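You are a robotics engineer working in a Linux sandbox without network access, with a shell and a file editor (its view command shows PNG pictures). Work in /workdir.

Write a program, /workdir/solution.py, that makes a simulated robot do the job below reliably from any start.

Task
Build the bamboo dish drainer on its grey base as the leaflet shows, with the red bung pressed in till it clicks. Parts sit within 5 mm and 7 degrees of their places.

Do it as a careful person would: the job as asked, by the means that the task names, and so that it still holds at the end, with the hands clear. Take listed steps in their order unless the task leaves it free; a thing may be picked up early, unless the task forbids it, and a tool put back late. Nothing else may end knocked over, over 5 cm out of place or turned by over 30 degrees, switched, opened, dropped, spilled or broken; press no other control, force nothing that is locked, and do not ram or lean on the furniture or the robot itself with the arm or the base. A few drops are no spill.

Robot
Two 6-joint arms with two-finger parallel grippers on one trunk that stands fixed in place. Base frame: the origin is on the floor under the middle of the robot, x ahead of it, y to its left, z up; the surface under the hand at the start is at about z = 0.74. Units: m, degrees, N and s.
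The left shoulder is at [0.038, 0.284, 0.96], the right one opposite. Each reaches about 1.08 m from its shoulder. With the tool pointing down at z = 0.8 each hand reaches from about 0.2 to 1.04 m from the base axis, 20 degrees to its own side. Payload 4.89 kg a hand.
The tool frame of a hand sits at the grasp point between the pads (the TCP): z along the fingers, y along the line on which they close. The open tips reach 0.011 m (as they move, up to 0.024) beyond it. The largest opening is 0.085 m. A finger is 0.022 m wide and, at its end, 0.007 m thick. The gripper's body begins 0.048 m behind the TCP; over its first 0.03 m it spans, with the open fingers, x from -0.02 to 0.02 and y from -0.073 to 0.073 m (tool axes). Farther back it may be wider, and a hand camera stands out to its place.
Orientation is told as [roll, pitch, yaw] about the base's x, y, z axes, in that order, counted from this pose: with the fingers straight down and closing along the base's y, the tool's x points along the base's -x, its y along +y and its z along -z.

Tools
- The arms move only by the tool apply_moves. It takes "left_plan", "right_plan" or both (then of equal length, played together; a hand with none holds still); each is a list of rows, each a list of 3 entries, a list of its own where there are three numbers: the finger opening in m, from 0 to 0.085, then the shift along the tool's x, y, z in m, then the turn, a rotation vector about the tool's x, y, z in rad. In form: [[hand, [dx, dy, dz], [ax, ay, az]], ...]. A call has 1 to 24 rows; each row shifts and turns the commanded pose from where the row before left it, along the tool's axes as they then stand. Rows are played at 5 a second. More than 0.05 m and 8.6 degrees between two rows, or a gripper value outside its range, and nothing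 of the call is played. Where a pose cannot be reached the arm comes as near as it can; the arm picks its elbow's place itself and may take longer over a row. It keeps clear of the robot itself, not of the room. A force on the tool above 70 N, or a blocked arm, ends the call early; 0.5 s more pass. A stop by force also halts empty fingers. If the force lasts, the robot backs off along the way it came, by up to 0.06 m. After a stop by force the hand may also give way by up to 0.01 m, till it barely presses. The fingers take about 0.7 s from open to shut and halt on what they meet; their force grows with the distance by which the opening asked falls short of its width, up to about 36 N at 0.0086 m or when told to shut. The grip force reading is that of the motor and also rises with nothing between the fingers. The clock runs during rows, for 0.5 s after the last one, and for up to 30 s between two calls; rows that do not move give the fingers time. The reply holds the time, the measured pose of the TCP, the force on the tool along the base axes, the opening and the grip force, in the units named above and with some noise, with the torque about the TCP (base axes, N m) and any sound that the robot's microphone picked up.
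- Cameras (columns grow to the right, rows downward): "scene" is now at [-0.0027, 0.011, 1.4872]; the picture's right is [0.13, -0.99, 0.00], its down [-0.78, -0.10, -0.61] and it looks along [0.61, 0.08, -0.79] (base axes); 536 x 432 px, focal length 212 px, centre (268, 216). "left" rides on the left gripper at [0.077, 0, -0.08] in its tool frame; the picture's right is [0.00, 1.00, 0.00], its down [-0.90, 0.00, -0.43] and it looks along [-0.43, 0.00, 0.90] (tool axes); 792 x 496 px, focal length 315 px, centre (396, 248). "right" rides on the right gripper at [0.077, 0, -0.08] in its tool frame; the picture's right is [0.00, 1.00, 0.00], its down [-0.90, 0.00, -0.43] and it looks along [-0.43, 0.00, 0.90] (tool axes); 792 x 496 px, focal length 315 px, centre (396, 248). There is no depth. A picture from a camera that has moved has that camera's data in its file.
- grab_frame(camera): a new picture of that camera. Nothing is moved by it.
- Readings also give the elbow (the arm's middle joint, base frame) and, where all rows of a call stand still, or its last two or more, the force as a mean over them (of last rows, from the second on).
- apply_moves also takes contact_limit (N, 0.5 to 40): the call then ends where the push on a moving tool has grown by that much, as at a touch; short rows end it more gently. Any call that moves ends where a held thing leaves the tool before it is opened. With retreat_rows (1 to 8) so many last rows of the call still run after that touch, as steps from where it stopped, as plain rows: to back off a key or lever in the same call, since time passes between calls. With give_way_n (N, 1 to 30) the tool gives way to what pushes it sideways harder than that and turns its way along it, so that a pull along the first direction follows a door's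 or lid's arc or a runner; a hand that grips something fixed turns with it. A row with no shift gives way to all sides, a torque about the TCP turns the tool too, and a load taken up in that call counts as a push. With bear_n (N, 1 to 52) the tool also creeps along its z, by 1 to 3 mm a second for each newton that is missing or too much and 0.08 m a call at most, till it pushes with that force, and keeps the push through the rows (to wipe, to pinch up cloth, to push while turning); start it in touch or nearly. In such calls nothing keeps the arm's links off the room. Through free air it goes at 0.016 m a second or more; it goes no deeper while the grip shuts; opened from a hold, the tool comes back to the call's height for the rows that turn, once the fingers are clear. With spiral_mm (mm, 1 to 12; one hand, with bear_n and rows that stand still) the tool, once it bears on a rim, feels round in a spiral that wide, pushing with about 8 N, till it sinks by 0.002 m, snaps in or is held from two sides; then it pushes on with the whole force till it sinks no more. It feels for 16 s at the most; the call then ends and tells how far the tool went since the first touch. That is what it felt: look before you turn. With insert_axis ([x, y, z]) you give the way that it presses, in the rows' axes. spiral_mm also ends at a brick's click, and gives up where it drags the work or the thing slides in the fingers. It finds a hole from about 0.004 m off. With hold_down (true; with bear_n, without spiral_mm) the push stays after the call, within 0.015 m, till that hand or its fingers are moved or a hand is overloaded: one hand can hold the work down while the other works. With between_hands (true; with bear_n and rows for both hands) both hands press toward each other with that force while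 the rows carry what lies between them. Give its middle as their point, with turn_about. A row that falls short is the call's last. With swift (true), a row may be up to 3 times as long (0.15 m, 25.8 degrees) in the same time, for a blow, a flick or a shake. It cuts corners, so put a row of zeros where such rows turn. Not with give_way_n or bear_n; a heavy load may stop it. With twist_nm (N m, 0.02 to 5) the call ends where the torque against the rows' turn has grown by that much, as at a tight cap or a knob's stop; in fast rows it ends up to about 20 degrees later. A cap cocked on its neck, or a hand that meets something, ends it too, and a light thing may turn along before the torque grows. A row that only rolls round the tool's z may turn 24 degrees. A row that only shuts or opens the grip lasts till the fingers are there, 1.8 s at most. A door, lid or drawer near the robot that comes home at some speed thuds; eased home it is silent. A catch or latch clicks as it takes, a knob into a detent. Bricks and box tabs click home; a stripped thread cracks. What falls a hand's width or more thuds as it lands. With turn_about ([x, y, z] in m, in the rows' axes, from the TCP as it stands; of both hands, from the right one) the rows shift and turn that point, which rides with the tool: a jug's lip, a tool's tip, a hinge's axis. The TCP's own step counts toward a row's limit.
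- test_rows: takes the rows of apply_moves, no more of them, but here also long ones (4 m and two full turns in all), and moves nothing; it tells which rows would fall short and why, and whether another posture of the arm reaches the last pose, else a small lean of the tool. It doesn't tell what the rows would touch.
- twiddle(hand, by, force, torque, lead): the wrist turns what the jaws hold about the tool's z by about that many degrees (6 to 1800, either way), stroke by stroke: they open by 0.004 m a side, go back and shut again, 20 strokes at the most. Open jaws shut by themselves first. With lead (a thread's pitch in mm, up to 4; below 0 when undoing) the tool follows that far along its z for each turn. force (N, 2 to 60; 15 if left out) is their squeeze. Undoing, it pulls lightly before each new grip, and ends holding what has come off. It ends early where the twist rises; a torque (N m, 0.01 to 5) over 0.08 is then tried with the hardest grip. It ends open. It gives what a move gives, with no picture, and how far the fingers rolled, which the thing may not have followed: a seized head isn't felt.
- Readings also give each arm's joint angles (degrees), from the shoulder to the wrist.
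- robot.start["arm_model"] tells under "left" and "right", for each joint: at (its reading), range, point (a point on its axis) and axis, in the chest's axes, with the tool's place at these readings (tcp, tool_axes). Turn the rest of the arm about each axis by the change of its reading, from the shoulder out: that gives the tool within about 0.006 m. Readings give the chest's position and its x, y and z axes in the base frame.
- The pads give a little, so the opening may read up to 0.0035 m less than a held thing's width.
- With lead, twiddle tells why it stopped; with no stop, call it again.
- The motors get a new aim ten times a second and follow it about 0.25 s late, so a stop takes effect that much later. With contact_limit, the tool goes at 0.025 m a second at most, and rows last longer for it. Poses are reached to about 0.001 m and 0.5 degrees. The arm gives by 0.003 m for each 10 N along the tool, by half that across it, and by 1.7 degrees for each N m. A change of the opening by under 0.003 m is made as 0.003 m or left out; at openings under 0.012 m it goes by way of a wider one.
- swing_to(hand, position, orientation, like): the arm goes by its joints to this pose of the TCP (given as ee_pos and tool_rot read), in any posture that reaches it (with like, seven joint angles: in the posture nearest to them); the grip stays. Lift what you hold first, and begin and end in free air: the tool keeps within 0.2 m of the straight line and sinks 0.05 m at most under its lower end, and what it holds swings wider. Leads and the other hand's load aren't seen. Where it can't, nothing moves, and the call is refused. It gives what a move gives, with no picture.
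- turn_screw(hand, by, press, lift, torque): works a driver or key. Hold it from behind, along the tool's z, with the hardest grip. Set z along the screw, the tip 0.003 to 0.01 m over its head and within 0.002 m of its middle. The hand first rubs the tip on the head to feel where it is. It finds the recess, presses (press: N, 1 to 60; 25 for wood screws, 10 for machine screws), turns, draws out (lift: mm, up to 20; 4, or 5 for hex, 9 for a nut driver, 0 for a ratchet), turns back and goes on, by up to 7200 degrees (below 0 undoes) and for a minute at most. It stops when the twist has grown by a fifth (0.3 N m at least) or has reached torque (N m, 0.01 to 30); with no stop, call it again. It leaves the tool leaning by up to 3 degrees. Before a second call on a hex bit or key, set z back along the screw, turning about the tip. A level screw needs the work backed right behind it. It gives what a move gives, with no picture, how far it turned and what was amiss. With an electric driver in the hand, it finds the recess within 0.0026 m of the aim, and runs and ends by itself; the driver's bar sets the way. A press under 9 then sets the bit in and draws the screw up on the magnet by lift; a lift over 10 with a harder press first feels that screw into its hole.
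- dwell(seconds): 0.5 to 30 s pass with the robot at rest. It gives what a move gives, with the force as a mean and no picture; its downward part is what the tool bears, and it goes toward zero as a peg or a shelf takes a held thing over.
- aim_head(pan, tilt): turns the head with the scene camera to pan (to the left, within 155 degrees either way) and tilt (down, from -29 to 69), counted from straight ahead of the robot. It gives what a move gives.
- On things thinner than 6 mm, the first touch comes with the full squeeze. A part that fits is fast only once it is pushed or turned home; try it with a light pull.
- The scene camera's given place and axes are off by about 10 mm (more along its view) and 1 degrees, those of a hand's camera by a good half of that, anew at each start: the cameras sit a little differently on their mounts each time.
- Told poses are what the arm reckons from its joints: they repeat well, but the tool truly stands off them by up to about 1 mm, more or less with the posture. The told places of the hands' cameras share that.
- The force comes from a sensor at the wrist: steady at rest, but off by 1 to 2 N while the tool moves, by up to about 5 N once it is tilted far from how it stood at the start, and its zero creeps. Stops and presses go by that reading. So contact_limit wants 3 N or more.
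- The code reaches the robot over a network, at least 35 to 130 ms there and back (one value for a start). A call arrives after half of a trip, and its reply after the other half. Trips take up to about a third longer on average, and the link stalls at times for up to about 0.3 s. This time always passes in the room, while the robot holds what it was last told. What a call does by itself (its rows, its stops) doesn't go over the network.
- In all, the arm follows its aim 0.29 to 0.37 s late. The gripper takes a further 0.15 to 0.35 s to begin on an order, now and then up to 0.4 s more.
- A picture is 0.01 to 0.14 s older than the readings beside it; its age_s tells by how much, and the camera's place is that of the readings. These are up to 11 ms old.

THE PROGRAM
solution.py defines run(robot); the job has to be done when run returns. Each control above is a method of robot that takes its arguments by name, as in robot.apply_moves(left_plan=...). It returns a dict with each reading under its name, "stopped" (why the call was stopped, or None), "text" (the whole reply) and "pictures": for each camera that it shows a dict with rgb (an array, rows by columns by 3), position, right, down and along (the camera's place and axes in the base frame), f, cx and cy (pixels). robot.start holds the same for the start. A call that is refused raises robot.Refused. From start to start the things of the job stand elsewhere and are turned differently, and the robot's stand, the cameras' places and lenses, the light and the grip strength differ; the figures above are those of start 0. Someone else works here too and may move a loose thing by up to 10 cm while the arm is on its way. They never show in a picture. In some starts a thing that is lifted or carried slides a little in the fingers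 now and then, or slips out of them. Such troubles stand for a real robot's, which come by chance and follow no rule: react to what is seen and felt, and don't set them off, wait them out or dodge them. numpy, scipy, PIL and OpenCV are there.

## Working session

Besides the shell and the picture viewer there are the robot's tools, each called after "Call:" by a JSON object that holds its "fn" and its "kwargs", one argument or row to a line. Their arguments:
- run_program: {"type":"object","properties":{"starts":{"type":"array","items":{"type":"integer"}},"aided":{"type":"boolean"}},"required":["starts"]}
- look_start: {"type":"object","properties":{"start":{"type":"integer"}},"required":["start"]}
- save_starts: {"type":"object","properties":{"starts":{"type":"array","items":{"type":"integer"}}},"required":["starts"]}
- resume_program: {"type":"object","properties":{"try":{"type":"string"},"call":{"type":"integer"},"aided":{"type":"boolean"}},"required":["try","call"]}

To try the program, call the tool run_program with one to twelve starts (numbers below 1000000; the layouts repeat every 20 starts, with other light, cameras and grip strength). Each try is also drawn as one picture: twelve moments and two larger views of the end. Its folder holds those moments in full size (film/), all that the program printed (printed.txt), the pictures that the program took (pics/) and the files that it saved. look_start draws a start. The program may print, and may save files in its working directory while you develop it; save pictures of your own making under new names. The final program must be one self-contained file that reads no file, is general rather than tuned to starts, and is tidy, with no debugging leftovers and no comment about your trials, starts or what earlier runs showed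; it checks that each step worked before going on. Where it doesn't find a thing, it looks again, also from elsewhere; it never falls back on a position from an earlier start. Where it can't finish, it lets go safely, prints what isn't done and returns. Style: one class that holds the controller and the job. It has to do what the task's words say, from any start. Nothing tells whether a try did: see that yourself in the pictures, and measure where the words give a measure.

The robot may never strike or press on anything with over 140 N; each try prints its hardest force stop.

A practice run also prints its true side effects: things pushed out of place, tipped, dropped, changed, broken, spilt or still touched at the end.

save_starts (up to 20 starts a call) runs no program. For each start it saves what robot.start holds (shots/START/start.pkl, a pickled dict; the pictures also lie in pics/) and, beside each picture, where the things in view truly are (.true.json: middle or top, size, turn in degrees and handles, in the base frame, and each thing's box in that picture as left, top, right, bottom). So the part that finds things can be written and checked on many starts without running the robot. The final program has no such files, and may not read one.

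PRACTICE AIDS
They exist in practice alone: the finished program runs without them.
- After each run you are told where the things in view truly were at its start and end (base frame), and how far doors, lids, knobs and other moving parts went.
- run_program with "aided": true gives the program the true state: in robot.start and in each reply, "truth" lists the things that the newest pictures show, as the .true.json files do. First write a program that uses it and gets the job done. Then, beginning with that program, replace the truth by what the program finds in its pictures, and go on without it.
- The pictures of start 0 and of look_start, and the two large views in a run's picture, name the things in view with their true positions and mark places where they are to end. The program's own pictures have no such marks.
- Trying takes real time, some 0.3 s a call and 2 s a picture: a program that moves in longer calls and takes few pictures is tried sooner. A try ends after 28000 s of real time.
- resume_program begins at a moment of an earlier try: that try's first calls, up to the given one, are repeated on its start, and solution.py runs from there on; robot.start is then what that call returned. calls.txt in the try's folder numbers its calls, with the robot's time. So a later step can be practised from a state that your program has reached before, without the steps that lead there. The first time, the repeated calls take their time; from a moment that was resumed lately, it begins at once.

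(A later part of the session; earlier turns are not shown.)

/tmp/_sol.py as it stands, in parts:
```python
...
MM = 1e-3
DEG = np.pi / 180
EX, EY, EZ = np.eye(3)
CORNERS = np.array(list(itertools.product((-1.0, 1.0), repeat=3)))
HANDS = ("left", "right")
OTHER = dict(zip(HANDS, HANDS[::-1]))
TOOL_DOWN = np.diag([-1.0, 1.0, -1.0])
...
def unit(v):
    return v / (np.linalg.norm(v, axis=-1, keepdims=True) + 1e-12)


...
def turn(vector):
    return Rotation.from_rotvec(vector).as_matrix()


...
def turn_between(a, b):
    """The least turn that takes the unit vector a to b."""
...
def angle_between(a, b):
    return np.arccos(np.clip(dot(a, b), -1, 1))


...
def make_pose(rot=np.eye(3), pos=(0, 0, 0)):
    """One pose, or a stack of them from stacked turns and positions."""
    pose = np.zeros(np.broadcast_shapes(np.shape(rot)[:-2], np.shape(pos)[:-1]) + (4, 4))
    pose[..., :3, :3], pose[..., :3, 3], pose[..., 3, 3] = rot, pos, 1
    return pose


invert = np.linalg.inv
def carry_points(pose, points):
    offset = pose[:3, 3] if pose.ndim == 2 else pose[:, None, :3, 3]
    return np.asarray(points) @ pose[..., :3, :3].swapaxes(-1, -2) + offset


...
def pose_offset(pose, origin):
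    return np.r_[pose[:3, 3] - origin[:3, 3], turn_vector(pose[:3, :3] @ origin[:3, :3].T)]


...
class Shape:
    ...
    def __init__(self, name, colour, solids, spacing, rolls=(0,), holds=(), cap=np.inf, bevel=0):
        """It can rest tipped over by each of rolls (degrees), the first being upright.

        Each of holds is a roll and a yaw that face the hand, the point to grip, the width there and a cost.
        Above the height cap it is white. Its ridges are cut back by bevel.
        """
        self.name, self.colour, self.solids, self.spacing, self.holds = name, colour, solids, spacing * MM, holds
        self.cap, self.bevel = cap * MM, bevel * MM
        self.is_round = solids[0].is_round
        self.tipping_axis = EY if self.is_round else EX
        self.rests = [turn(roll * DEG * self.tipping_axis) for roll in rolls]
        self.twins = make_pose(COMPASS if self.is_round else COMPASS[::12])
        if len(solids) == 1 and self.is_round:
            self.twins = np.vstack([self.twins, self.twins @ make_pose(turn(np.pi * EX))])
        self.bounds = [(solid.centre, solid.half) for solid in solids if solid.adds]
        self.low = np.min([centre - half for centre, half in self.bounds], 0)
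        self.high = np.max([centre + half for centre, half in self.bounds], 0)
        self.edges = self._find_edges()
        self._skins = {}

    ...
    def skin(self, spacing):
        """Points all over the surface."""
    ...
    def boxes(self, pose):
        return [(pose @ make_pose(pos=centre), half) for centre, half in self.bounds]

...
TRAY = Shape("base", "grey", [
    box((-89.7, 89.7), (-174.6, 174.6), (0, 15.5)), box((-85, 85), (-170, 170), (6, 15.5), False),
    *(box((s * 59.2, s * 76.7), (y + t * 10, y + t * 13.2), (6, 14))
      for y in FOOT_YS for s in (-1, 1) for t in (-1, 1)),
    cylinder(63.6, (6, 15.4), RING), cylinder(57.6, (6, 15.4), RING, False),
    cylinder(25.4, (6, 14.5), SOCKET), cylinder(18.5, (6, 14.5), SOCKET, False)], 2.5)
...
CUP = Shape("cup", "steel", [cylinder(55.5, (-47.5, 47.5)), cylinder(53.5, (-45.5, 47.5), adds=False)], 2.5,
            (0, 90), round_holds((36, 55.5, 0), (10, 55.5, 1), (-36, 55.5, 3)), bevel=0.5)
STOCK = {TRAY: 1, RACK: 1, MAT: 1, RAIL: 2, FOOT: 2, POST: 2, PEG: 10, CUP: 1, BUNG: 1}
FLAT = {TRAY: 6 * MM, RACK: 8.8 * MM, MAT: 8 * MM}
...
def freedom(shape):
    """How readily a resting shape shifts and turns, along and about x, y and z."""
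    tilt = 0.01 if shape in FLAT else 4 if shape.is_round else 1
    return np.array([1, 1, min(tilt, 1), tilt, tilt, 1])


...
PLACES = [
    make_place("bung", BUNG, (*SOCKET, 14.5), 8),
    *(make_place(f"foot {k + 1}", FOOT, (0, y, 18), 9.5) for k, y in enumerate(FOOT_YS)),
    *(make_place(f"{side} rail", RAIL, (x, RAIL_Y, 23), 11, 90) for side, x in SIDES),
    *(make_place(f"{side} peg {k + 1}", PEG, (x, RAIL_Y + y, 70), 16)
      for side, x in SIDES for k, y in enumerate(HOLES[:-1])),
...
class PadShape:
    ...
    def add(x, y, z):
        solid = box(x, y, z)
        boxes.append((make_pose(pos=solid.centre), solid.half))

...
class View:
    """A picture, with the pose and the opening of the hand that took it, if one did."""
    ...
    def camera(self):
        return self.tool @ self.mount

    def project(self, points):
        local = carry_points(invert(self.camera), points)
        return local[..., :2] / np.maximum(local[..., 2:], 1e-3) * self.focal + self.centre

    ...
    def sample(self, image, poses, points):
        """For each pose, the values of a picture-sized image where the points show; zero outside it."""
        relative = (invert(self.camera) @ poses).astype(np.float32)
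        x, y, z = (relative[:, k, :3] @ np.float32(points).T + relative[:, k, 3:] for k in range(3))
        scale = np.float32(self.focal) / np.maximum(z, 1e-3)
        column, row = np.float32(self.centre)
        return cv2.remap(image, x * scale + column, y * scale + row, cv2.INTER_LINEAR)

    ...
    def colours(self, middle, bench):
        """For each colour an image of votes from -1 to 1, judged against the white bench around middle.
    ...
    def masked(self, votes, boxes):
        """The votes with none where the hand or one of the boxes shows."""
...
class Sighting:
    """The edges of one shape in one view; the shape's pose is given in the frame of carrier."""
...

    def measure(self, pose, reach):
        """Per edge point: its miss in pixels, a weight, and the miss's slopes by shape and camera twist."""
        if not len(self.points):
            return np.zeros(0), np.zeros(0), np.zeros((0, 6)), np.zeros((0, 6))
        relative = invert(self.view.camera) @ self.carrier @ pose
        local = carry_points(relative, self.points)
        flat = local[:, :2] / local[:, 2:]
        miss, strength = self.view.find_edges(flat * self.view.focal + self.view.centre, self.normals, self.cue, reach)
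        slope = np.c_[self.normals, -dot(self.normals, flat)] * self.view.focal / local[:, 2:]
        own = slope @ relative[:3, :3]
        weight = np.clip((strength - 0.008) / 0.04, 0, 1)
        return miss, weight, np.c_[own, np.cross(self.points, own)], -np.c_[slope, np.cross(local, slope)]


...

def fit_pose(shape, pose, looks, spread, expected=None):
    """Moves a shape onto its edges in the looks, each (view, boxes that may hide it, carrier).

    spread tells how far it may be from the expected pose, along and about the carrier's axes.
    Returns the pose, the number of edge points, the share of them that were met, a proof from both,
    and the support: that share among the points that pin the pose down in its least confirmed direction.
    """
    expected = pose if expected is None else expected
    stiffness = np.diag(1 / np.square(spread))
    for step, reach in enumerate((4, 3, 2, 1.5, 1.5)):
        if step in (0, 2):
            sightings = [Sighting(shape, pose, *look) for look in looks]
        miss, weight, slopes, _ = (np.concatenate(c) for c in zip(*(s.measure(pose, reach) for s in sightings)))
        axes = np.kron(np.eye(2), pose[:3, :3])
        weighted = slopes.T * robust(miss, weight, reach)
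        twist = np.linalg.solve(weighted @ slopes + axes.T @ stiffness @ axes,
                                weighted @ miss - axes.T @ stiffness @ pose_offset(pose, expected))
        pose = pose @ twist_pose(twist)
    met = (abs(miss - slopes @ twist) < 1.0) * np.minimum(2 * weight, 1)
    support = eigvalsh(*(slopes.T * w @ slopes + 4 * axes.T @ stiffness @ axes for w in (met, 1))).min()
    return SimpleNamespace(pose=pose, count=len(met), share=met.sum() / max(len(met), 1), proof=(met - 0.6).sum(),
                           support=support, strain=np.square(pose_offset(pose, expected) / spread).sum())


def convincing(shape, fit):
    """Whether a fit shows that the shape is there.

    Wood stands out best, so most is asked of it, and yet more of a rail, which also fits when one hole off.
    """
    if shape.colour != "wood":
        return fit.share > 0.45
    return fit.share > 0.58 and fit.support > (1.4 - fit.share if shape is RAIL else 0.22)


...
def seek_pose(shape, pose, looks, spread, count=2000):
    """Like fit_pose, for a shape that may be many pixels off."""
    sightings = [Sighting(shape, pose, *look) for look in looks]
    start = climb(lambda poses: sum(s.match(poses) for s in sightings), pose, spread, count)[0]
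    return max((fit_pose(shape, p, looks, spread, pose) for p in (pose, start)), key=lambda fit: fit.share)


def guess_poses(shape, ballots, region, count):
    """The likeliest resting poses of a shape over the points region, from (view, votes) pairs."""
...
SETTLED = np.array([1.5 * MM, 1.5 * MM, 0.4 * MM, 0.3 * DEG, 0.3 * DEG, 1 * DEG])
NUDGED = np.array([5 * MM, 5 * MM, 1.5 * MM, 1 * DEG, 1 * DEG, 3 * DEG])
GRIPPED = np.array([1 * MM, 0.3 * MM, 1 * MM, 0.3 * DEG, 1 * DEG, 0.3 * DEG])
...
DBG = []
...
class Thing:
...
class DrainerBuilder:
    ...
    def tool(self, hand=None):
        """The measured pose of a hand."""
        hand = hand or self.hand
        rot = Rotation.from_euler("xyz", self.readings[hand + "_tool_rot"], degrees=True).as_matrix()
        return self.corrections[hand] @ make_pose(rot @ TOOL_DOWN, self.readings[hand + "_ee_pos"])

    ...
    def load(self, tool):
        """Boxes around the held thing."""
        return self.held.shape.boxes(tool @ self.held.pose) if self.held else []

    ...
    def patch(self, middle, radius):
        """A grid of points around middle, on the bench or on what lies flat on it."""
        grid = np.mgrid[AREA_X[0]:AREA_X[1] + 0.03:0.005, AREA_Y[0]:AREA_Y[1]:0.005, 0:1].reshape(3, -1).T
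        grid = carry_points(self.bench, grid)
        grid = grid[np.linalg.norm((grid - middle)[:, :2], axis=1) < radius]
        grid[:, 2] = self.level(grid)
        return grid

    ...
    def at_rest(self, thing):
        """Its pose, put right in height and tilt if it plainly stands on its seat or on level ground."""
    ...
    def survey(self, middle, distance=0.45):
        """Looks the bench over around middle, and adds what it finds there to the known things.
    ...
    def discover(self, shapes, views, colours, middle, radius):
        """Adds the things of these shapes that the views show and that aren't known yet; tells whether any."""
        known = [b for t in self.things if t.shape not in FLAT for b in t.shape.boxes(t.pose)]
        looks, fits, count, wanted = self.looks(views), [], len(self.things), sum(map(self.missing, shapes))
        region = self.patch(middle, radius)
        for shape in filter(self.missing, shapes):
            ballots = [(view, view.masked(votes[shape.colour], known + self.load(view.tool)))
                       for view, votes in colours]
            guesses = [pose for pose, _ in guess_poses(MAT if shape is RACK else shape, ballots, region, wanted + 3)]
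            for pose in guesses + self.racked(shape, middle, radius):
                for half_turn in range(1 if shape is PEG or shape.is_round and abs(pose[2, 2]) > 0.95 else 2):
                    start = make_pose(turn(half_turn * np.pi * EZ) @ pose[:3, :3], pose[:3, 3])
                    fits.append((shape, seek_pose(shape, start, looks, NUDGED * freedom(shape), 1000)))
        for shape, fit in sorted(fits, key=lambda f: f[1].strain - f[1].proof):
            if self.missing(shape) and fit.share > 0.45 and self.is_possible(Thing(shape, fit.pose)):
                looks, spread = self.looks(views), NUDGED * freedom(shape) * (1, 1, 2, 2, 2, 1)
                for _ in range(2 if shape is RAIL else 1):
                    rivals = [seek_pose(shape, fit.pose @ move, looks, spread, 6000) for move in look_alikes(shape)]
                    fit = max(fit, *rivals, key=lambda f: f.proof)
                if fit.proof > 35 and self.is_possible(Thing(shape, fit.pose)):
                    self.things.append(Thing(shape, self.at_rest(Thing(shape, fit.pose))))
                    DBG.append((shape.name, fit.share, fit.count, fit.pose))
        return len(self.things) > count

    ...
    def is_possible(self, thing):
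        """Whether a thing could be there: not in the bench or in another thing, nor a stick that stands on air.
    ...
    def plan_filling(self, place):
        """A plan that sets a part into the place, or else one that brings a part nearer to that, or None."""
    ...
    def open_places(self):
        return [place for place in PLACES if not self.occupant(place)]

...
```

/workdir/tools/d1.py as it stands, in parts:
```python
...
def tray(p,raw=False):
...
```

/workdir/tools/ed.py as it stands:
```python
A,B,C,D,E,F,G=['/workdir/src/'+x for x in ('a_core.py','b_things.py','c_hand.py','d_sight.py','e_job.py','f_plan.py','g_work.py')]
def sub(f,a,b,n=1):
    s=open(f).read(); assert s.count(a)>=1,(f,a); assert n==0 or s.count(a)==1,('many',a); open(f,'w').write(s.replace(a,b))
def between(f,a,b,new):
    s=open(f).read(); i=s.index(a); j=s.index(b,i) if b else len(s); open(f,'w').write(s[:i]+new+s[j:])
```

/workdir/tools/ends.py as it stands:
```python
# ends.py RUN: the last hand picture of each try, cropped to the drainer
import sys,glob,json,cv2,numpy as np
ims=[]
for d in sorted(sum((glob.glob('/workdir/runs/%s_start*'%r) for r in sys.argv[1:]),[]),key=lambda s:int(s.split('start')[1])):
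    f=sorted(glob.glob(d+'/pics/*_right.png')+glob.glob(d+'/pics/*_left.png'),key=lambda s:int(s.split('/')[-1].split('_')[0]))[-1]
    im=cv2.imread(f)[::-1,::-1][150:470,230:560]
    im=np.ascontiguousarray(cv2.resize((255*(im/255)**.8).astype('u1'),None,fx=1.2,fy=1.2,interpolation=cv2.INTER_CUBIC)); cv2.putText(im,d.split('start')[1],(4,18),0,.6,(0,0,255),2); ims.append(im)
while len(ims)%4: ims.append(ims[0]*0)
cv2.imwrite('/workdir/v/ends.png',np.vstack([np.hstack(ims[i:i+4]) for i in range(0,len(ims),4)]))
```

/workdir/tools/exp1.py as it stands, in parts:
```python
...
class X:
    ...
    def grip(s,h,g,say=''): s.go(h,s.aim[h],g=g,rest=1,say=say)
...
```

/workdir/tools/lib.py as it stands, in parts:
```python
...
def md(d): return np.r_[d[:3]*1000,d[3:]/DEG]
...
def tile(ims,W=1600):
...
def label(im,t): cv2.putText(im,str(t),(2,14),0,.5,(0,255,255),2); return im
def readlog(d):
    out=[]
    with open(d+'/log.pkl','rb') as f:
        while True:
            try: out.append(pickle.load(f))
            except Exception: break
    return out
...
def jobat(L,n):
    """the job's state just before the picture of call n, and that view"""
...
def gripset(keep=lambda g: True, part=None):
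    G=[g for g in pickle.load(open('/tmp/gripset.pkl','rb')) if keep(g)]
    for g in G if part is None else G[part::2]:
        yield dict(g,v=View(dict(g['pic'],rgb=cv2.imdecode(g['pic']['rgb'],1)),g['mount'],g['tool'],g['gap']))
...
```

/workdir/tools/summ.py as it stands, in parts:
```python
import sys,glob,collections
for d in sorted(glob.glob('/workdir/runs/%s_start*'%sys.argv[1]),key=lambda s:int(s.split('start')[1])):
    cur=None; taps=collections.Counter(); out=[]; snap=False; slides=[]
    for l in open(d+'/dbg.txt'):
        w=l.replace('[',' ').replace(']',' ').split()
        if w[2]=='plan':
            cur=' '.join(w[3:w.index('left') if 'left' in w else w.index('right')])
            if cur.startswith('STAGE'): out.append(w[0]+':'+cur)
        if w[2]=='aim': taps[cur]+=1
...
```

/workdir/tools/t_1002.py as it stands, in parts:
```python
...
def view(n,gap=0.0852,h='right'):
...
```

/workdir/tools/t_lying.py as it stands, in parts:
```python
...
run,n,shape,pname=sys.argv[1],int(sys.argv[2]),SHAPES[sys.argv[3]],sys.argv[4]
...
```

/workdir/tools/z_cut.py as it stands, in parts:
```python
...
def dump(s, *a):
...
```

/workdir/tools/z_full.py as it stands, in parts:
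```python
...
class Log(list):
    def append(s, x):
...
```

```bash
cd /workdir && python3 tools/summ.py 044 | cut -c1-400; python3 tools/ends.py 044; for d in runs/044_*; do echo $d; n=$(grep -n SAB $d/dbg.txt | cut -d: -f1); tail -n +$n $d/dbg.txt | grep -E " (cup|plan|grip|TROUBLE) " | cut -c1-170; done
```

```text
4001 snap {} ['41:STAGE bung', '65:STAGE bung', '87:STAGE bung', '126:!the foot has left the fingers', '149:STAGE foot', '152:!the foot is no longer where it was', '163:STAGE foot', '380:SAB cup -0.13 -126.91 -313.56 76.12', '382:!the cup has left the fingers'] 186:foot(-0.58,2.81,0.23|0.97)
4004 snap {} ['276:SAB cup 0.06 -160.91 -407.41 121.6', '278:!the cup has left the fingers'] 
4007 snap {} ['41:STAGE bung', '63:STAGE bung', '315:SAB cup 0.83 6.81 -162.25 120.88', '317:!the cup has left the fingers'] 50:bung(-0.9,0.45,0.31|0.57) 72:bung(0.37,-0.44,-0.28|0.48) 86:bung(-0.79,0.27,-0.27|0.56) 336:cup(0.39,-1.93,-0.18|0.80)
4012 snap {} ['41:STAGE bung', '293:SAB cup 0.81 7.23 -162.27 120.31', '295:!the cup has left the fingers'] 66:bung(-2.6,3.65,0.14|0.78)
4014 snap {} ['276:SAB cup 0.69 -21.59 -181.78 121.17', '278:!the cup has left the fingers'] 67:foot(0.12,2.7,-0.3|0.96)
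4018 snap {'bung': 2} ['279:SAB cup 0.05 -72.5 -283.42 120.88', '281:!the cup has left the fingers'] 
runs/044_start4001
 380  759.2 SAB cup -0.13 [-126.91 -313.56   76.12]
 382  763.9 TROUBLE the cup has left the fingers
 392  776.7 cup 0.76 535 [ 540.92 -411.02  775.69][0.18 0.98 0.02]
 392  776.7 plan cup right  c5.5 w56 open [70, 70] at [ 540.92 -411.02  775.69] | lean 44 roll   64 | lean 45 roll   -9
 395  782.4 review cup 0.79 0.66 174 [ 0.25 -0.17 -0.04  1.2  -0.2  -0.54]
 402  797.3 grip cup 0.66 0.15 145 [-0.01 -0.15 -1.5   0.16  1.32 -0.16]
 406  805.3 review cup 0.80 0.20 138 [-0.36 -0.29 -0.22 -0.12 -1.3  -0.  ]
 415  817.4 review cup 0.68 0.44 353 [ 0.72 -0.06  0.19  0.02  0.61  0.  ]
runs/044_start4004
 276  527.7 SAB cup 0.06 [-160.91 -407.41  121.6 ]
 278  531.6 TROUBLE the cup has left the fingers
 288  543.9 cup 0.90 438 [ 402.88 -398.97  792.19][-0.31 -0.    0.95]
 288  543.9 plan cup right  c1.6 w56 open [70, 70] at [ 402.88 -398.97  792.19] | lean  5 roll   10 | lean 15 roll  -55
 291  548.8 review cup 0.85 0.80 88 [ 0.08  0.22 -0.01 -0.08 -0.01 -0.02]
 297  559.1 grip cup 0.97 0.95 156 [ 0.95  0.02 -0.85  0.06  0.27  0.02]
 301  566.9 review cup 0.94 0.88 140 [-0.57  0.78 -0.25  0.08 -0.05  0.  ]
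 310  576.9 review cup 0.91 0.76 335 [-0.44 -0.19 -0.12  0.35  0.57  0.  ]
runs/044_start4007
 315  618.8 SAB cup 0.83 [   6.81 -162.25  120.88]
 317  623.1 TROUBLE the cup has left the fingers
 327  635.4 cup 0.82 470 [ 589.53 -154.44  801.1 ][ 0. -0.  1.]
 327  635.4 plan cup right  c0.2 w56 open [70, 70] at [ 589.53 -154.44  801.1 ] | lean  0 roll   10 | lean  0 roll   44
 330  640.9 review cup 0.73 0.57 158 [ 0.14 -0.32  0.65 -0.4  -0.13 -0.01]
 336  650.3 grip cup 0.80 0.65 161 [ 0.39 -0.01 -1.93 -0.03 -0.18 -0.  ]
 340  658.1 review cup 0.87 0.77 137 [-0.32 -0.72 -0.46 -0.42  0.23 -0.  ]
 349  670.0 review cup 0.90 0.71 335 [-0.52  1.27  0.14  0.86  0.81 -0.01]
runs/044_start4012
 293  592.0 SAB cup 0.81 [   7.23 -162.27  120.31]
 295  596.1 TROUBLE the cup has left the fingers
 305  609.0 cup 0.88 470 [686.22 -55.58 802.37][-0.  0.  1.]
 305  609.0 plan cup right  c0.1 w56 open [70, 70] at [686.22 -55.58 802.37] | lean  0 roll   -5 | lean  0 roll   24
 308  615.5 review cup 0.90 0.82 158 [ 0.48 -0.08  0.19 -0.2   0.1  -0.  ]
 314  625.5 grip cup 0.93 0.86 155 [ 0.32 -0.01 -0.75  0.12  0.13 -0.  ]
 318  633.5 review cup 0.91 0.86 139 [-0.53 -0.51 -0.08 -0.28  0.13  0.  ]
 327  645.8 review cup 0.94 0.87 338 [-0.67 -0.12 -0.32  0.33  0.58 -0.  ]
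runs/044_start4014
 276  558.0 SAB cup 0.69 [ -21.59 -181.78  121.17]
 278  562.4 TROUBLE the cup has left the fingers
 288  575.5 cup 0.81 496 [ 559.52 -135.46  799.24][-0.   -0.24  0.97]
 288  575.5 plan cup right  c0.3 w56 open [70, 70] at [ 559.52 -135.46  799.24] | lean 14 roll   -9 | lean  0 roll  -35
 291  582.0 review cup 0.82 0.66 165 [ 0.05  0.41  0.24  0.02 -0.03 -0.01]
 297  592.1 grip cup 0.86 0.76 155 [ 0.38 -0.09 -0.83  0.18  0.21 -0.  ]
 301  600.7 review cup 0.90 0.82 139 [-0.85  0.49 -0.16  0.19  0.24  0.  ]
 310  611.7 review cup 0.87 0.74 336 [-1.03 -0.09 -0.    0.38  0.63  0.01]
runs/044_start4018
 279  550.0 SAB cup 0.05 [ -72.5  -283.42  120.88]
 281  554.1 TROUBLE the cup has left the fingers
 291  567.0 cup 0.73 435 [ 657.59 -326.18  793.23][0. 0. 1.]
 291  567.0 plan cup right  c0.2 w56 open [70, 70] at [ 657.59 -326.18  795.73] | lean  0 roll  -74 | lean  0 roll  -54
 294  574.5 review cup 0.85 0.65 147 [-0.26  0.72 -0.48  0.47  0.1   0.  ]
 300  584.2 grip cup 0.91 0.81 153 [-0.5  -0.04  0.38  0.1  -0.4   0.  ]
 304  592.2 review cup 0.92 0.82 139 [ 0.29  0.38 -0.24  0.39  0.35 -0.  ]
 313  603.0 review cup 0.83 0.65 351 [-0.77 -0.05 -0.    0.23  0.31  0.  ]
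```

View /workdir/v/ends.png

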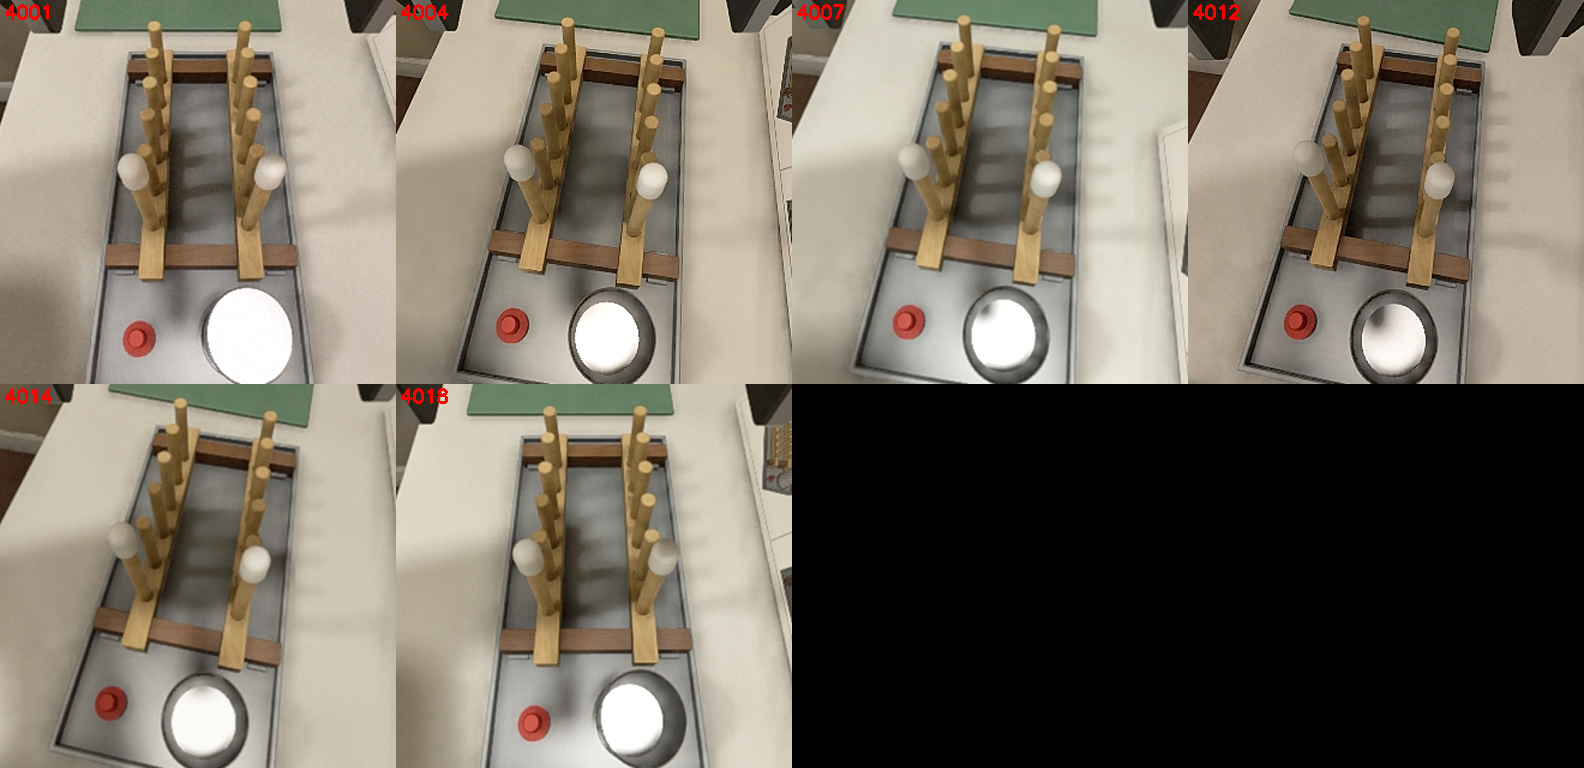

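```bash
cd /workdir && export OMP_NUM_THREADS=1 && cat > /tmp/c1.py <<'EOF'
exec(open('/workdir/tools/lib.py').read())
L=readlog('runs/044_start4001')
ns=[n for n in range(383,len(L)) if L[n][0]=='grab_frame']; print(ns)
job,_=jobat(L,395); lying=[t for t in job.things if t.shape is CUP][0].pose
ims=[]
for n in ns:
    job,v=jobat(L,n)
    cups=[t.pose for t in job.things if t.shape is CUP]
    pose=cups[0] if cups else v.tool@job.held.pose if job.held else lying
    uv=v.project(carry_points(pose,CUP.skin(.005))); lo=np.maximum(uv.min(0)-14,0).astype(int); hi=(uv.max(0)+14).astype(int)
    im=v.rgb[lo[1]:hi[1],lo[0]:hi[0],::-1].clip(0,255).astype('u1')[::-1,::-1]; s=300/max(im.shape[:2])
    ims.append(label(np.ascontiguousarray(cv2.resize(im,None,fx=s,fy=s,interpolation=cv2.INTER_CUBIC)),n))
cv2.imwrite('v/c.png',tile(ims,1400))
EOF
python3 /tmp/c1.py
```

```text
[386, 389, 392, 395, 402, 406, 409, 412, 415]
```

View /workdir/v/c.png

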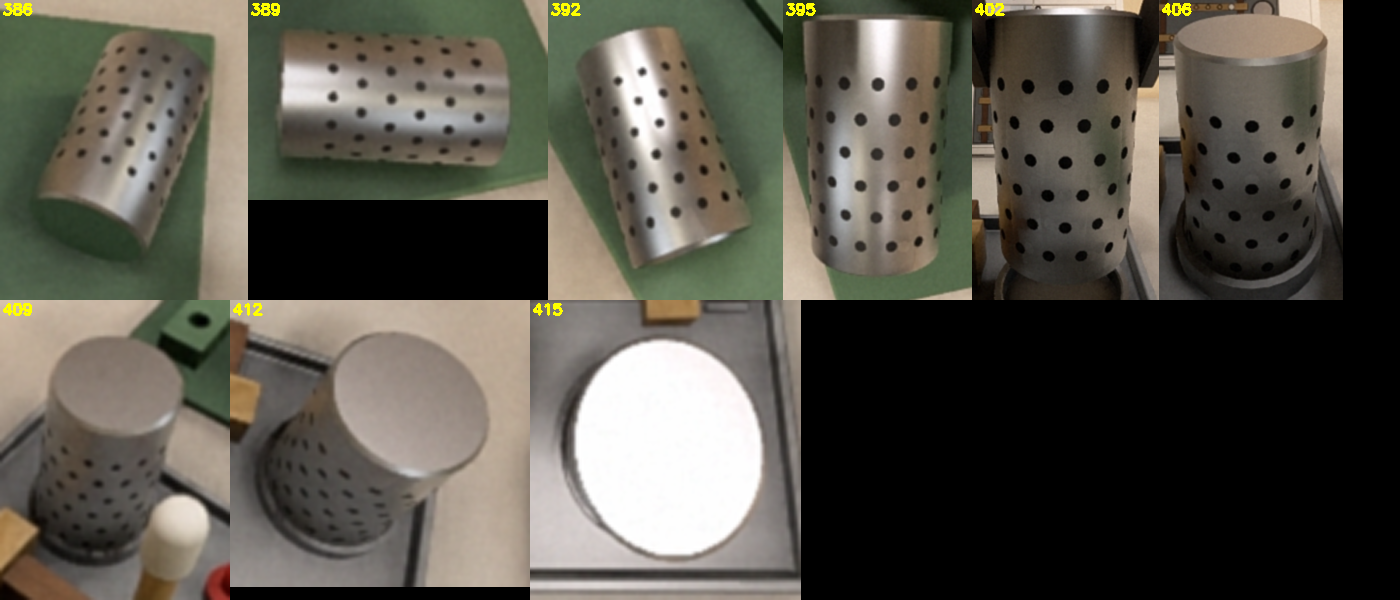

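```bash
cd /workdir && export OMP_NUM_THREADS=1 && cat > /tmp/c2.py <<'EOF'
exec(open('/workdir/tools/lib.py').read())
ims=[]
for run,n in (('044_start4004',297),('044_start4004',301),('044_start4004',285),('044_start4001',402),('044_start4001',395),('044_start4001',389),('044_start4001',409)):
    L=readlog('runs/'+run); job,v=jobat(L,n)
    cups=[t.pose for t in job.things if t.shape is CUP]
    if not cups and not job.held: cups=[t.pose for t in jobat(L,{285:291,389:395}[n])[0].things if t.shape is CUP]
    pose=cups[0] if cups else v.tool@job.held.pose
    pose=fit_pose(CUP,pose,[(v,v.hand_boxes)],SETTLED*freedom(CUP)).pose if job.held is None else v.tool@fit_pose(CUP,job.held.pose,[(v,v.hand_boxes,v.tool)],GRIPPED).pose
    eye=carry_points(invert(pose),v.camera[:3,3]); a0=np.arctan2(eye[1],eye[0])
    z,a=np.meshgrid(np.arange(50,-50,-.25),a0+np.arange(-70,70,.6)*DEG,indexing='ij')
    P=np.dstack([27.75*np.cos(a),27.75*np.sin(a),z])*MM
    uv=v.project(carry_points(pose,P.reshape(-1,3))).reshape(*z.shape,2).astype('f4')
    im=cv2.remap(v.rgb,uv,None,cv2.INTER_LINEAR)
    g=np.log(im.mean(2)+10); d=np.maximum(np.minimum(g[:-32],g[32:])-g[16:-16],0).mean(1); zz=z[16:-16,0]
    pk=[(float(zz[i]),round(float(d[i]),3)) for i in range(1,len(d)-1) if d[i]==d[max(i-12,0):i+13].max() and d[i]>.02]
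    print(run,n,pk)
    ims.append(label(np.ascontiguousarray(im[...,::-1].clip(0,255).astype('u1')),n))
cv2.imwrite('v/c.png',tile(ims,1700))
EOF
python3 /tmp/c2.py
```

```text
044_start4004 297 [(34.25, 0.245), (22.0, 0.194), (10.0, 0.15), (-2.0, 0.121), (-14.0, 0.092), (-26.0, 0.074)]
044_start4004 301 [(34.0, 0.091), (21.5, 0.08), (9.0, 0.052), (-3.75, 0.04), (-16.25, 0.028), (-28.5, 0.029)]
044_start4004 285 []
044_start4001 402 [(43.5, 0.123), (35.5, 0.024), (27.0, 0.447), (15.0, 0.576), (2.75, 0.496), (-9.5, 0.555), (-21.75, 0.458), (-34.75, 0.408)]
044_start4001 395 [(27.25, 0.278), (15.25, 0.318), (3.0, 0.282), (-9.5, 0.377), (-21.5, 0.305), (-34.25, 0.327)]
044_start4001 389 [(26.5, 0.248), (14.5, 0.258), (2.5, 0.255), (-9.75, 0.27), (-21.75, 0.262), (-33.75, 0.262)]
044_start4001 409 [(26.75, 0.124), (14.5, 0.121), (2.0, 0.102), (-10.75, 0.081), (-23.0, 0.052), (-35.75, 0.127)]
```

View /workdir/v/c.png

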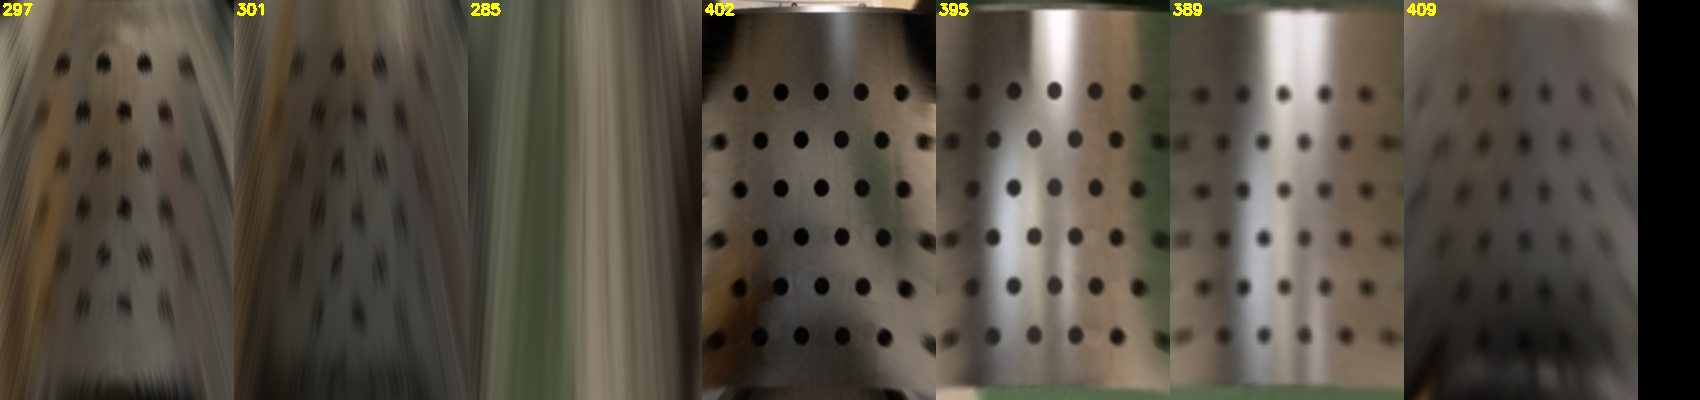

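```bash
cd /workdir && export OMP_NUM_THREADS=1 && cat > tools/cupset.py <<'EOF'
exec(open('/workdir/tools/lib.py').read())
out=[]
for d in sorted(glob.glob('runs/03[6-9]_start*')+glob.glob('runs/04[0134]_start*'))[int(sys.argv[1])::2]:
    if not os.path.exists(d+'/dbg.txt'): continue
    L=readlog(d); P=[n for n in range(len(L)) if L[n][0]=='grab_frame' and 'snap' in L[n][2] and L[n][1]['camera']!='scene']
    for l in open(d+'/dbg.txt'):
        w=l.replace('[',' ').replace(']',' ').split()
        if len(w)<4 or not (w[2]=='cup' or w[2]=='review' and w[3]=='cup'): continue
        n=int(w[0]); k=P.index(n); three=k>=2 and P[k-1]>=n-4 and P[k-2]>=n-8 and not L[P[k-1]][2]['snap']['held'] and [t[0] for t in L[P[k-2]][2]['snap']['things']]==[t[0] for t in L[n][2]['snap']['things']]
        job,v=jobat(L,n)
        if w[2]=='cup':
            x=np.array(w[5:11],float); pose=make_pose(turn_between(EZ,unit(x[3:])),x[:3]*MM); me=None
        else:
            me=[t for t in job.things if t.shape is CUP][0]; pose=me.pose
        views=[jobat(L,m)[1] for m in P[k-2:k]]+[v] if three or w[2]=='cup' else [v]
        looks=job.looks(views,me); fit=fit_pose(CUP,pose,looks,SETTLED*freedom(CUP))
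        if fit.share<.45 or fit.count<40: continue
        ns=P[k-len(views)+1:k+1]
        out.append(dict(run=d[5:].replace('_start','s'),n=n,kind=w[2]+str(len(views)),pose=fit.pose,share=fit.share,wrong=d.endswith('044_start4001') and n>385,
                        views=[(L[m][2]['pictures'][x.hand],x.mount,x.tool,x.gap,b) for m,(x,b) in zip(ns,looks)]))
pickle.dump(out,open('/tmp/cupset%s.pkl'%sys.argv[1],'wb')); print(len(out),collections.Counter(o['kind'] for o in out))
EOF
(python3 tools/cupset.py 0 & python3 tools/cupset.py 1; wait); ls -la /tmp/cupset*
```

```text
70 Counter({'review1': 35, 'cup3': 19, 'review3': 16})
72 Counter({'review1': 36, 'cup3': 20, 'review3': 16})
-rw-r--r-- 1 agent agent 79125939 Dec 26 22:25 /tmp/cupset0.pkl
-rw-r--r-- 1 agent agent 82762840 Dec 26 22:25 /tmp/cupset1.pkl
```

```bash
cd /workdir && export OMP_NUM_THREADS=1 && cat > /tmp/e2.py <<'EOF'
exec(open('tools/ed.py').read())
sub(B, '''STOCK = {TRAY''', '''CUP_HOLE_ROWS = np.linspace(34.2, -26.6, 6) * MM
STOCK = {TRAY''')
sub(D, '''    def measure(self, pose, reach):
''', '''    def spots(self, pose, radius, heights):
        """For each height on the wall of a round shape, how much darker it is there than just above and below."""
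        x, y, _ = carry_points(invert(self.carrier @ pose), self.view.camera[:3, 3])
        angles = np.arctan2(y, x) + np.linspace(-0.8, 0.8, 40)
        arc = radius * (np.outer(np.cos(angles), EX) + np.outer(np.sin(angles), EY))
        rings = self.carrier @ pose @ make_pose(pos=np.outer(np.add.outer((-4 * MM, 0, 4 * MM), heights), EZ))
        below, on, above = np.log(self.view.sample(self.view.rgb, rings, arc).mean(2) + 10).reshape(3, -1, len(arc))
        return np.maximum(np.minimum(below, above) - on, 0).mean(1).reshape(heights.shape)

    def measure(self, pose, reach):
''')
sub(D, '''def fit_pose(shape''', '''def upended(pose, sightings):
    """Whether the cup's rows of holes, which lie nearer its open end, show it to be the other way up."""
    heights = np.add.outer(np.arange(-2, 3) * MM, [CUP_HOLE_ROWS, -CUP_HOLE_ROWS])
    spots = np.mean([sighting.spots(pose, CUP.high[0], heights) for sighting in sightings], 0)
    as_posed, other_way = np.log(spots + 0.01).mean(2).max(0)
    DBG.append(("ends", as_posed - other_way))
    return other_way > as_posed + 0.3


def fit_pose(shape''')
EOF
python3 /tmp/e2.py; cat > tools/t_cup.py <<'EOF'
exec(open('/workdir/tools/lib.py').read())
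R=collections.defaultdict(list)
for g in pickle.load(open('/tmp/cupset%s.pkl'%sys.argv[1],'rb')):
    looks=[(View(dict(p,rgb=cv2.imdecode(p['rgb'],1)),m,t,gap),b) for p,m,t,gap,b in g['views']]
    pose=g['pose']@make_pose(turn(np.pi*EX*g['wrong']))
    upended(pose,[Sighting(CUP,pose,*l) for l in looks]); x=DBG[-1][1]; R[g['kind']].append(x)
    if x<.15 or g['wrong']: print(g['run'],g['n'],g['kind'],'%.2f share %.2f'%(x,g['share']),g['pose'][:3,2])
print({k:np.percentile(v,[0,5,25,50,100]).round(2) for k,v in R.items()})
EOF
(python3 tools/t_cup.py 0 > /tmp/g0.txt 2>&1 & python3 tools/t_cup.py 1 > /tmp/g1.txt 2>&1; wait); cat /tmp/g0.txt /tmp/g1.txt | sort | cut -c1-260 | tail -50
```

```text
040s3089 280 review1 -0.00 share 0.63 [-0.26 -0.01  0.97]
040s3112 41 cup3 0.14 share 0.81 [-0.01  0.    1.  ]
044s4001 392 cup3 3.13 share 0.75 [0.18 0.98 0.02]
044s4001 395 review1 3.43 share 0.79 [0.19 0.98 0.04]
044s4001 406 review1 3.50 share 0.80 [-0.02  0.    1.  ]
044s4001 415 review3 1.01 share 0.70 [-0.02  0.    1.  ]
{'cup3': array([0.14, 0.37, 0.8 , 1.1 , 2.46]), 'review1': array([0.31, 0.34, 0.93, 1.3 , 3.05]), 'review3': array([0.46, 0.47, 0.59, 0.77, 1.2 ])}
{'cup3': array([0.36, 0.41, 0.51, 1.04, 3.13]), 'review1': array([-0.  ,  0.22,  0.85,  1.33,  3.5 ]), 'review3': array([0.36, 0.4 , 0.54, 0.68, 1.01])}
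```

```bash
cd /workdir && export OMP_NUM_THREADS=1 && cat > /tmp/e3.py <<'EOF'
exec(open('tools/ed.py').read())
sub(D, '''    DBG.append(("ends", as_posed - other_way))
''', '')
sub(D, '''support=support, strain=np.square(pose_offset(pose, expected) / spread).sum())
''', '''support=support, strain=np.square(pose_offset(pose, expected) / spread).sum(),
                           upended=shape is CUP and upended(pose, sightings))
''')
sub(D, '''        return fit.share > 0.45
''', '''        return fit.share > 0.45 and not fit.upended
''')
sub(E, '''                if fit.proof > 35 and self.is_possible(Thing(shape, fit.pose)):
                    self.things.append(Thing(shape, self.at_rest(Thing(shape, fit.pose))))
                    DBG.append((shape.name, fit.share, fit.count, fit.pose))
''', '''                thing = Thing(shape, fit.pose @ END_OVER_END if fit.upended else fit.pose)
                if fit.proof > 35 and self.is_possible(thing):
                    self.things.append(Thing(shape, self.at_rest(thing)))
                    DBG.append((shape.name, fit.share, fit.count, thing.pose))
''')
sub(A, '''HANDS = ("left", "right")
''', '''END_OVER_END = np.diag([1.0, -1.0, -1.0, 1.0])
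HANDS = ("left", "right")
''')
sub(A, "self.twins @ make_pose(turn(np.pi * EX))", "self.twins @ END_OVER_END")
EOF
python3 /tmp/e3.py; cat > /tmp/c3.py <<'EOF'
exec(open('/workdir/tools/lib.py').read())
def fmt(x):
    if isinstance(x, np.ndarray) and x.shape == (6,): return str(md(x).round(1))
    if isinstance(x, np.ndarray) and x.shape == (4, 4): return str((x[:3, 3]*1000).round()) + str(x[:3, 2])
    return '%.2f' % x if isinstance(x, float) else str(x)
L=readlog('runs/044_start4001')
for ns in ((386,389,392),(409,412,415)):
    job,_=jobat(L,ns[-1]); job.use=lambda h:None; job.look_around=lambda m,d:[jobat(L,n)[1] for n in ns]; DBG.clear()
    job.survey(np.array([.54,-.41,.74]) if ns[0]<400 else job.tray.centre,.4)
    print(ns,[' '.join(map(fmt,d)) for d in DBG if 'cup' in d[:2]],[p.name for p in job.open_places()])
    t=time.time(); p=job.plan_filling(PLACES[-1]); print(' plan',p and (p.place and p.place.name,p.hand,p.cost,fmt(p.goal),angle_between((p.thing.pose@p.twin@p.grip.tool)[:3,2],-EZ)/DEG,angle_between((p.goal@p.grip.tool)[:3,2],-EZ)/DEG),'%.0fs'%(time.time()-t))
EOF
python3 /tmp/c3.py; cat tools/t_lying.py
```

```text
(386, 389, 392) ['cup 0.76 520 [ 541. -411.  775.][-0.19 -0.98 -0.02]'] ['cup']
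 plan ('cup', 'right', np.float64(5.306762551047154), '[ 710. -173.  793.][ 0. -0.  1.]', np.float64(46.050397554978574), np.float64(44.96104561086191)) 3s
(409, 412, 415) ['review cup 0.68 0.44 353 [ 0.7 -0.1  0.2  0.   0.6  0. ]'] ['cup']
exec(open('/workdir/tools/lib.py').read())
def desc(p):
    t0=p.thing.pose@p.twin@p.grip.tool; t1=p.goal@p.grip.tool
    f=lambda t:'lean %2.0f roll %4.0f'%(angle_between(t[:3,2],-EZ)/DEG,arm_posture(p.hand,t).roll/DEG)
    return '%s %-5s c%.1f gc%.1f open %s | %s | %s'%('set  ' if p.place else 'STAGE',p.hand,p.cost,p.grip.cost,[round(o*1000) for o in p.openings],f(t0),f(t1))
run,n,shape,pname=sys.argv[1],int(sys.argv[2]),SHAPES[sys.argv[3]],sys.argv[4]
L=readlog('runs/'+run); rng=np.random.default_rng(int(sys.argv[5]) if len(sys.argv)>5 else 0)
while 'snap' not in L[n][2]: n-=1
for k in range(10):
    job,v=jobat(L,n); job.held=None
    pl=next(p for p in PLACES if p.name==pname); o=job.occupant(pl)
    seated=[job.occupant(p) for p in PLACES]
    job.things=[t for t in job.things if t is not o and (t.shape is not shape or t in seated)]
    while True:
        xy=carry_points(job.bench,(rng.uniform(-.2,.12),rng.uniform(-.45,.45),0)); xy[2]=job.level(xy[None])[0]
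        t=Thing(shape,make_pose(turn(rng.uniform(0,6.3)*EZ),xy)@shape.on_ground(shape.rests[1+k%(len(shape.rests)-1)]))
        P=t.points(); O=np.vstack([x.points(.003) for x in job.things]); O=O[O[:,2]>xy[2]+2*MM]
        if cKDTree(O).query(P)[0].min()>.003 and np.ptp(job.level(P))<1e-6: break
    job.things.append(t); print('at',(t.centre-job.bench[:3,3])*1000,t.pose[:3,2])
    for _ in range(4):
        t0=time.time()
        try: p=job.plan_filling(pl)
        except Mishap as e: print('    ',e); break
        print('    ',desc(p),'%.1fs'%(time.time()-t0), '' if p.place else ((p.goal[:3,3]-job.tray.centre)*1000,p.resting[:3,2]))
        if p.place: break
        t.pose=p.resting; job.hand=p.handTraceback (most recent call last):
  File "/tmp/c3.py", line 11, in <module>
    t=time.time(); p=job.plan_filling(PLACES[-1]); print(' plan',p and (p.place and p.place.name,p.hand,p.cost,fmt(p.goal),angle_between((p.thing.pose@p.twin@p.grip.tool)[:3,2],-EZ)/DEG,angle_between((p.goal@p.grip.tool)[:3,2],-EZ)/DEG),'%.0fs'%(time.time()-t))
                     ~~~~~~~~~~~~~~~~^^^^^^^^^^^^
  File "/tmp/_sol.py", line 1570, in plan_filling
    shape, loose = place.shape, self.candidates(place.shape)
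                                ~~~~~~~~~~~~~~~^^^^^^^^^^^^^
  File "/tmp/_sol.py", line 1552, in candidates
    raise Mishap(f"no {shape.name} is to be found")
Mishap: no cup is to be found
```

```bash
cd /workdir && export OMP_NUM_THREADS=1 && cat > /tmp/c4.py <<'EOF'
exec(open('/workdir/tools/lib.py').read())
L=readlog('runs/044_start4001'); ns=(409,412,415)
job,_=jobat(L,ns[-1]); views=[jobat(L,n)[1] for n in ns]; cup=[t for t in job.things if t.shape is CUP][0]; job.things.remove(cup); print(cup.centre)
mid=job.tray.centre; colours=[(v,v.colours(mid,job.bench)) for v in views]
known=[b for t in job.things if t.shape not in FLAT for b in t.shape.boxes(t.pose)]
ballots=[(v,v.masked(c['steel'],known)) for v,c in colours]
for pose,s in guess_poses(CUP,ballots,job.patch(mid,.26),4):
    f=seek_pose(CUP,pose,job.looks(views),NUDGED*freedom(CUP),1000); print('%.2f'%s,pose[:3,3]*1000,pose[:3,2],'%.2f'%f.share,f.pose[:3,3]*1000,f.upended)
ims=[np.hstack([v.rgb[...,::-1].clip(0,255).astype('u1'),np.dstack([((b+1)*127).astype('u1')]*3)])[::2,::2] for v,b in ballots]
cv2.imwrite('v/c.png',np.vstack(ims))
EOF
python3 /tmp/c4.py
```

```text
[ 0.71 -0.17  0.79]
1.03 [ 718.33 -163.16  774.87] [ 0.6   0.8  -0.03] 0.35 [ 719.37 -150.71  773.49] False
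1.02 [ 722.15 -166.86  768.96] [0.89 0.46 0.01] 0.35 [ 722.81 -166.32  767.63] False
0.95 [ 712.94 -164.99  770.61] [-0.01  1.    0.04] 0.36 [ 713.72 -164.02  771.24] False
0.88 [ 705.91 -151.34  787.72] [-0.12  0.08  0.99] 0.40 [ 703.77 -155.75  788.44] False
0.88 [ 709.01 -167.91  767.91] [-0.47  0.88  0.02] 0.34 [ 710.17 -168.29  767.69] False
0.67 [ 705.24 -170.51  792.42] [-0.04 -0.02  1.  ] 0.64 [ 709.43 -171.35  792.67] True
0.66 [ 692.   -154.03  794.07] [ 0.01 -0.04  1.  ] 0.32 [ 690.84 -153.39  793.82] False
0.42 [670.53 -99.37 794.98] [-0.01 -0.02  1.  ] 0.38 [ 673.92 -106.57  796.81] False
```

View /workdir/v/c.png

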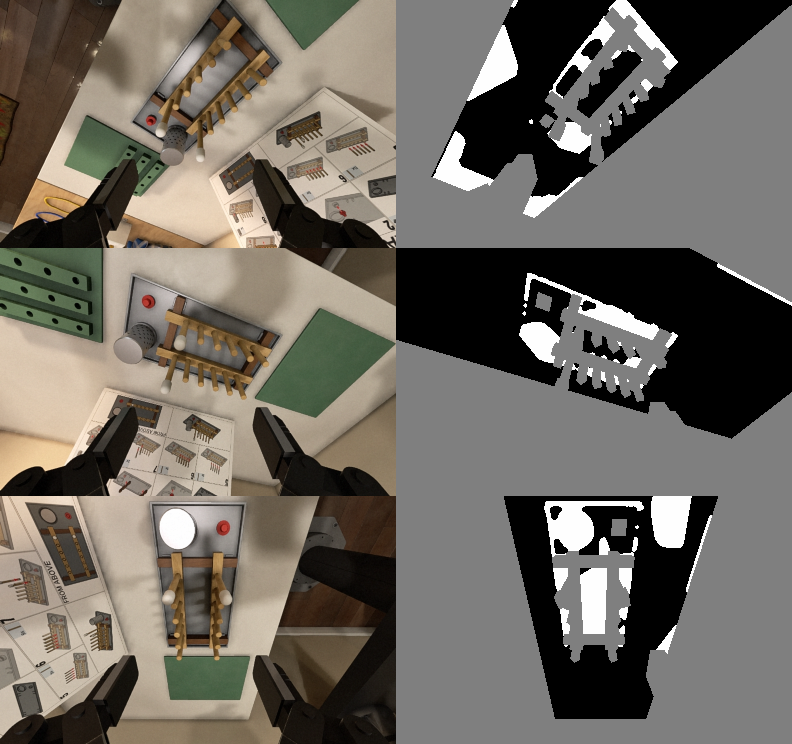

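```bash
cd /workdir && export OMP_NUM_THREADS=1 && cat > tools/t_cup.py <<'EOF'
exec(open('/workdir/tools/lib.py').read())
R=collections.defaultdict(list)
def ev(pose,S,w):
    heights = np.add.outer(np.arange(-w, w+1) * MM, [CUP_HOLE_ROWS, -CUP_HOLE_ROWS])
    spots = np.mean([s.spots(pose, CUP.high[0], heights) for s in S], 0)
    a,b = np.log(spots + 0.01).mean(2).max(0); return a-b
def items():
    for k in (0,1):
        for g in pickle.load(open('/tmp/cupset%s.pkl'%k,'rb')):
            yield g['run'],g['n'],g['wrong'],g['pose']@make_pose(turn(np.pi*EX*g['wrong'])),[(View(dict(p,rgb=cv2.imdecode(p['rgb'],1)),m,t,gap),b) for p,m,t,gap,b in g['views']]
    for g in gripset(lambda g:g['shape']=='cup' and g['true'] is not None): yield g['run'],g['n'],False,g['true'],[(g['v'],g['v'].hand_boxes,g['v'].tool)]
for run,n,wrong,pose,looks in items():
    S=[Sighting(CUP,pose,*l) for l in looks]
    if wrong: print(run,n,[[round(float(ev(pose@make_pose(pos=(0,0,e*MM)),S,w)),2) for e in (-2,0,2)] for w in (2,4,6)])
    for w in (2,4,6):
        for e in (0,2,4,7,10):
            for s in (-1,1): R[w,e].append(ev(pose@make_pose(pos=(0,0,s*e*MM)),S,w))
for k,v in R.items(): print(k,np.percentile(v,[0,1,5,25,50]).round(2))
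EOF
python3 tools/t_cup.py
```

```text
044s4001 392 [[0.65, 3.13, 3.17], [0.49, 0.65, 0.52], [0.49, 0.49, 0.01]]
044s4001 395 [[0.85, 3.43, 3.25], [0.59, 0.85, 0.11], [0.59, 0.11, -0.01]]
044s4001 406 [[0.56, 3.5, 3.41], [0.42, 0.56, 0.25], [0.42, 0.25, -0.03]]
044s4001 415 [[0.05, 1.01, 1.85], [0.26, 0.26, 1.01], [0.26, 0.26, 0.07]]
(2, 0) [-0.    0.17  0.36  0.81  1.37]
(2, 2) [-0.61 -0.3  -0.1   0.29  0.71]
(2, 4) [-3.33 -2.43 -1.97 -1.4  -0.81]
(2, 7) [-3.44 -3.37 -3.15 -2.56 -1.8 ]
(2, 10) [-1.03 -0.66 -0.51 -0.35  0.22]
(4, 0) [-0.    0.05  0.09  0.23  0.38]
(4, 2) [-0.    0.03  0.09  0.28  0.58]
(4, 4) [-0.61 -0.3  -0.13  0.    0.07]
(4, 7) [-1.79 -1.4  -1.16 -0.77 -0.37]
(4, 10) [-0.58 -0.52 -0.47 -0.25  0.02]
(6, 0) [-0.    0.02  0.07  0.19  0.35]
(6, 2) [-0.08 -0.06 -0.04  0.03  0.1 ]
(6, 4) [-0.13 -0.07 -0.04  0.02  0.08]
(6, 7) [-0.53 -0.42 -0.32 -0.09  0.  ]
(6, 10) [-0.58 -0.52 -0.47 -0.25 -0.04]
```

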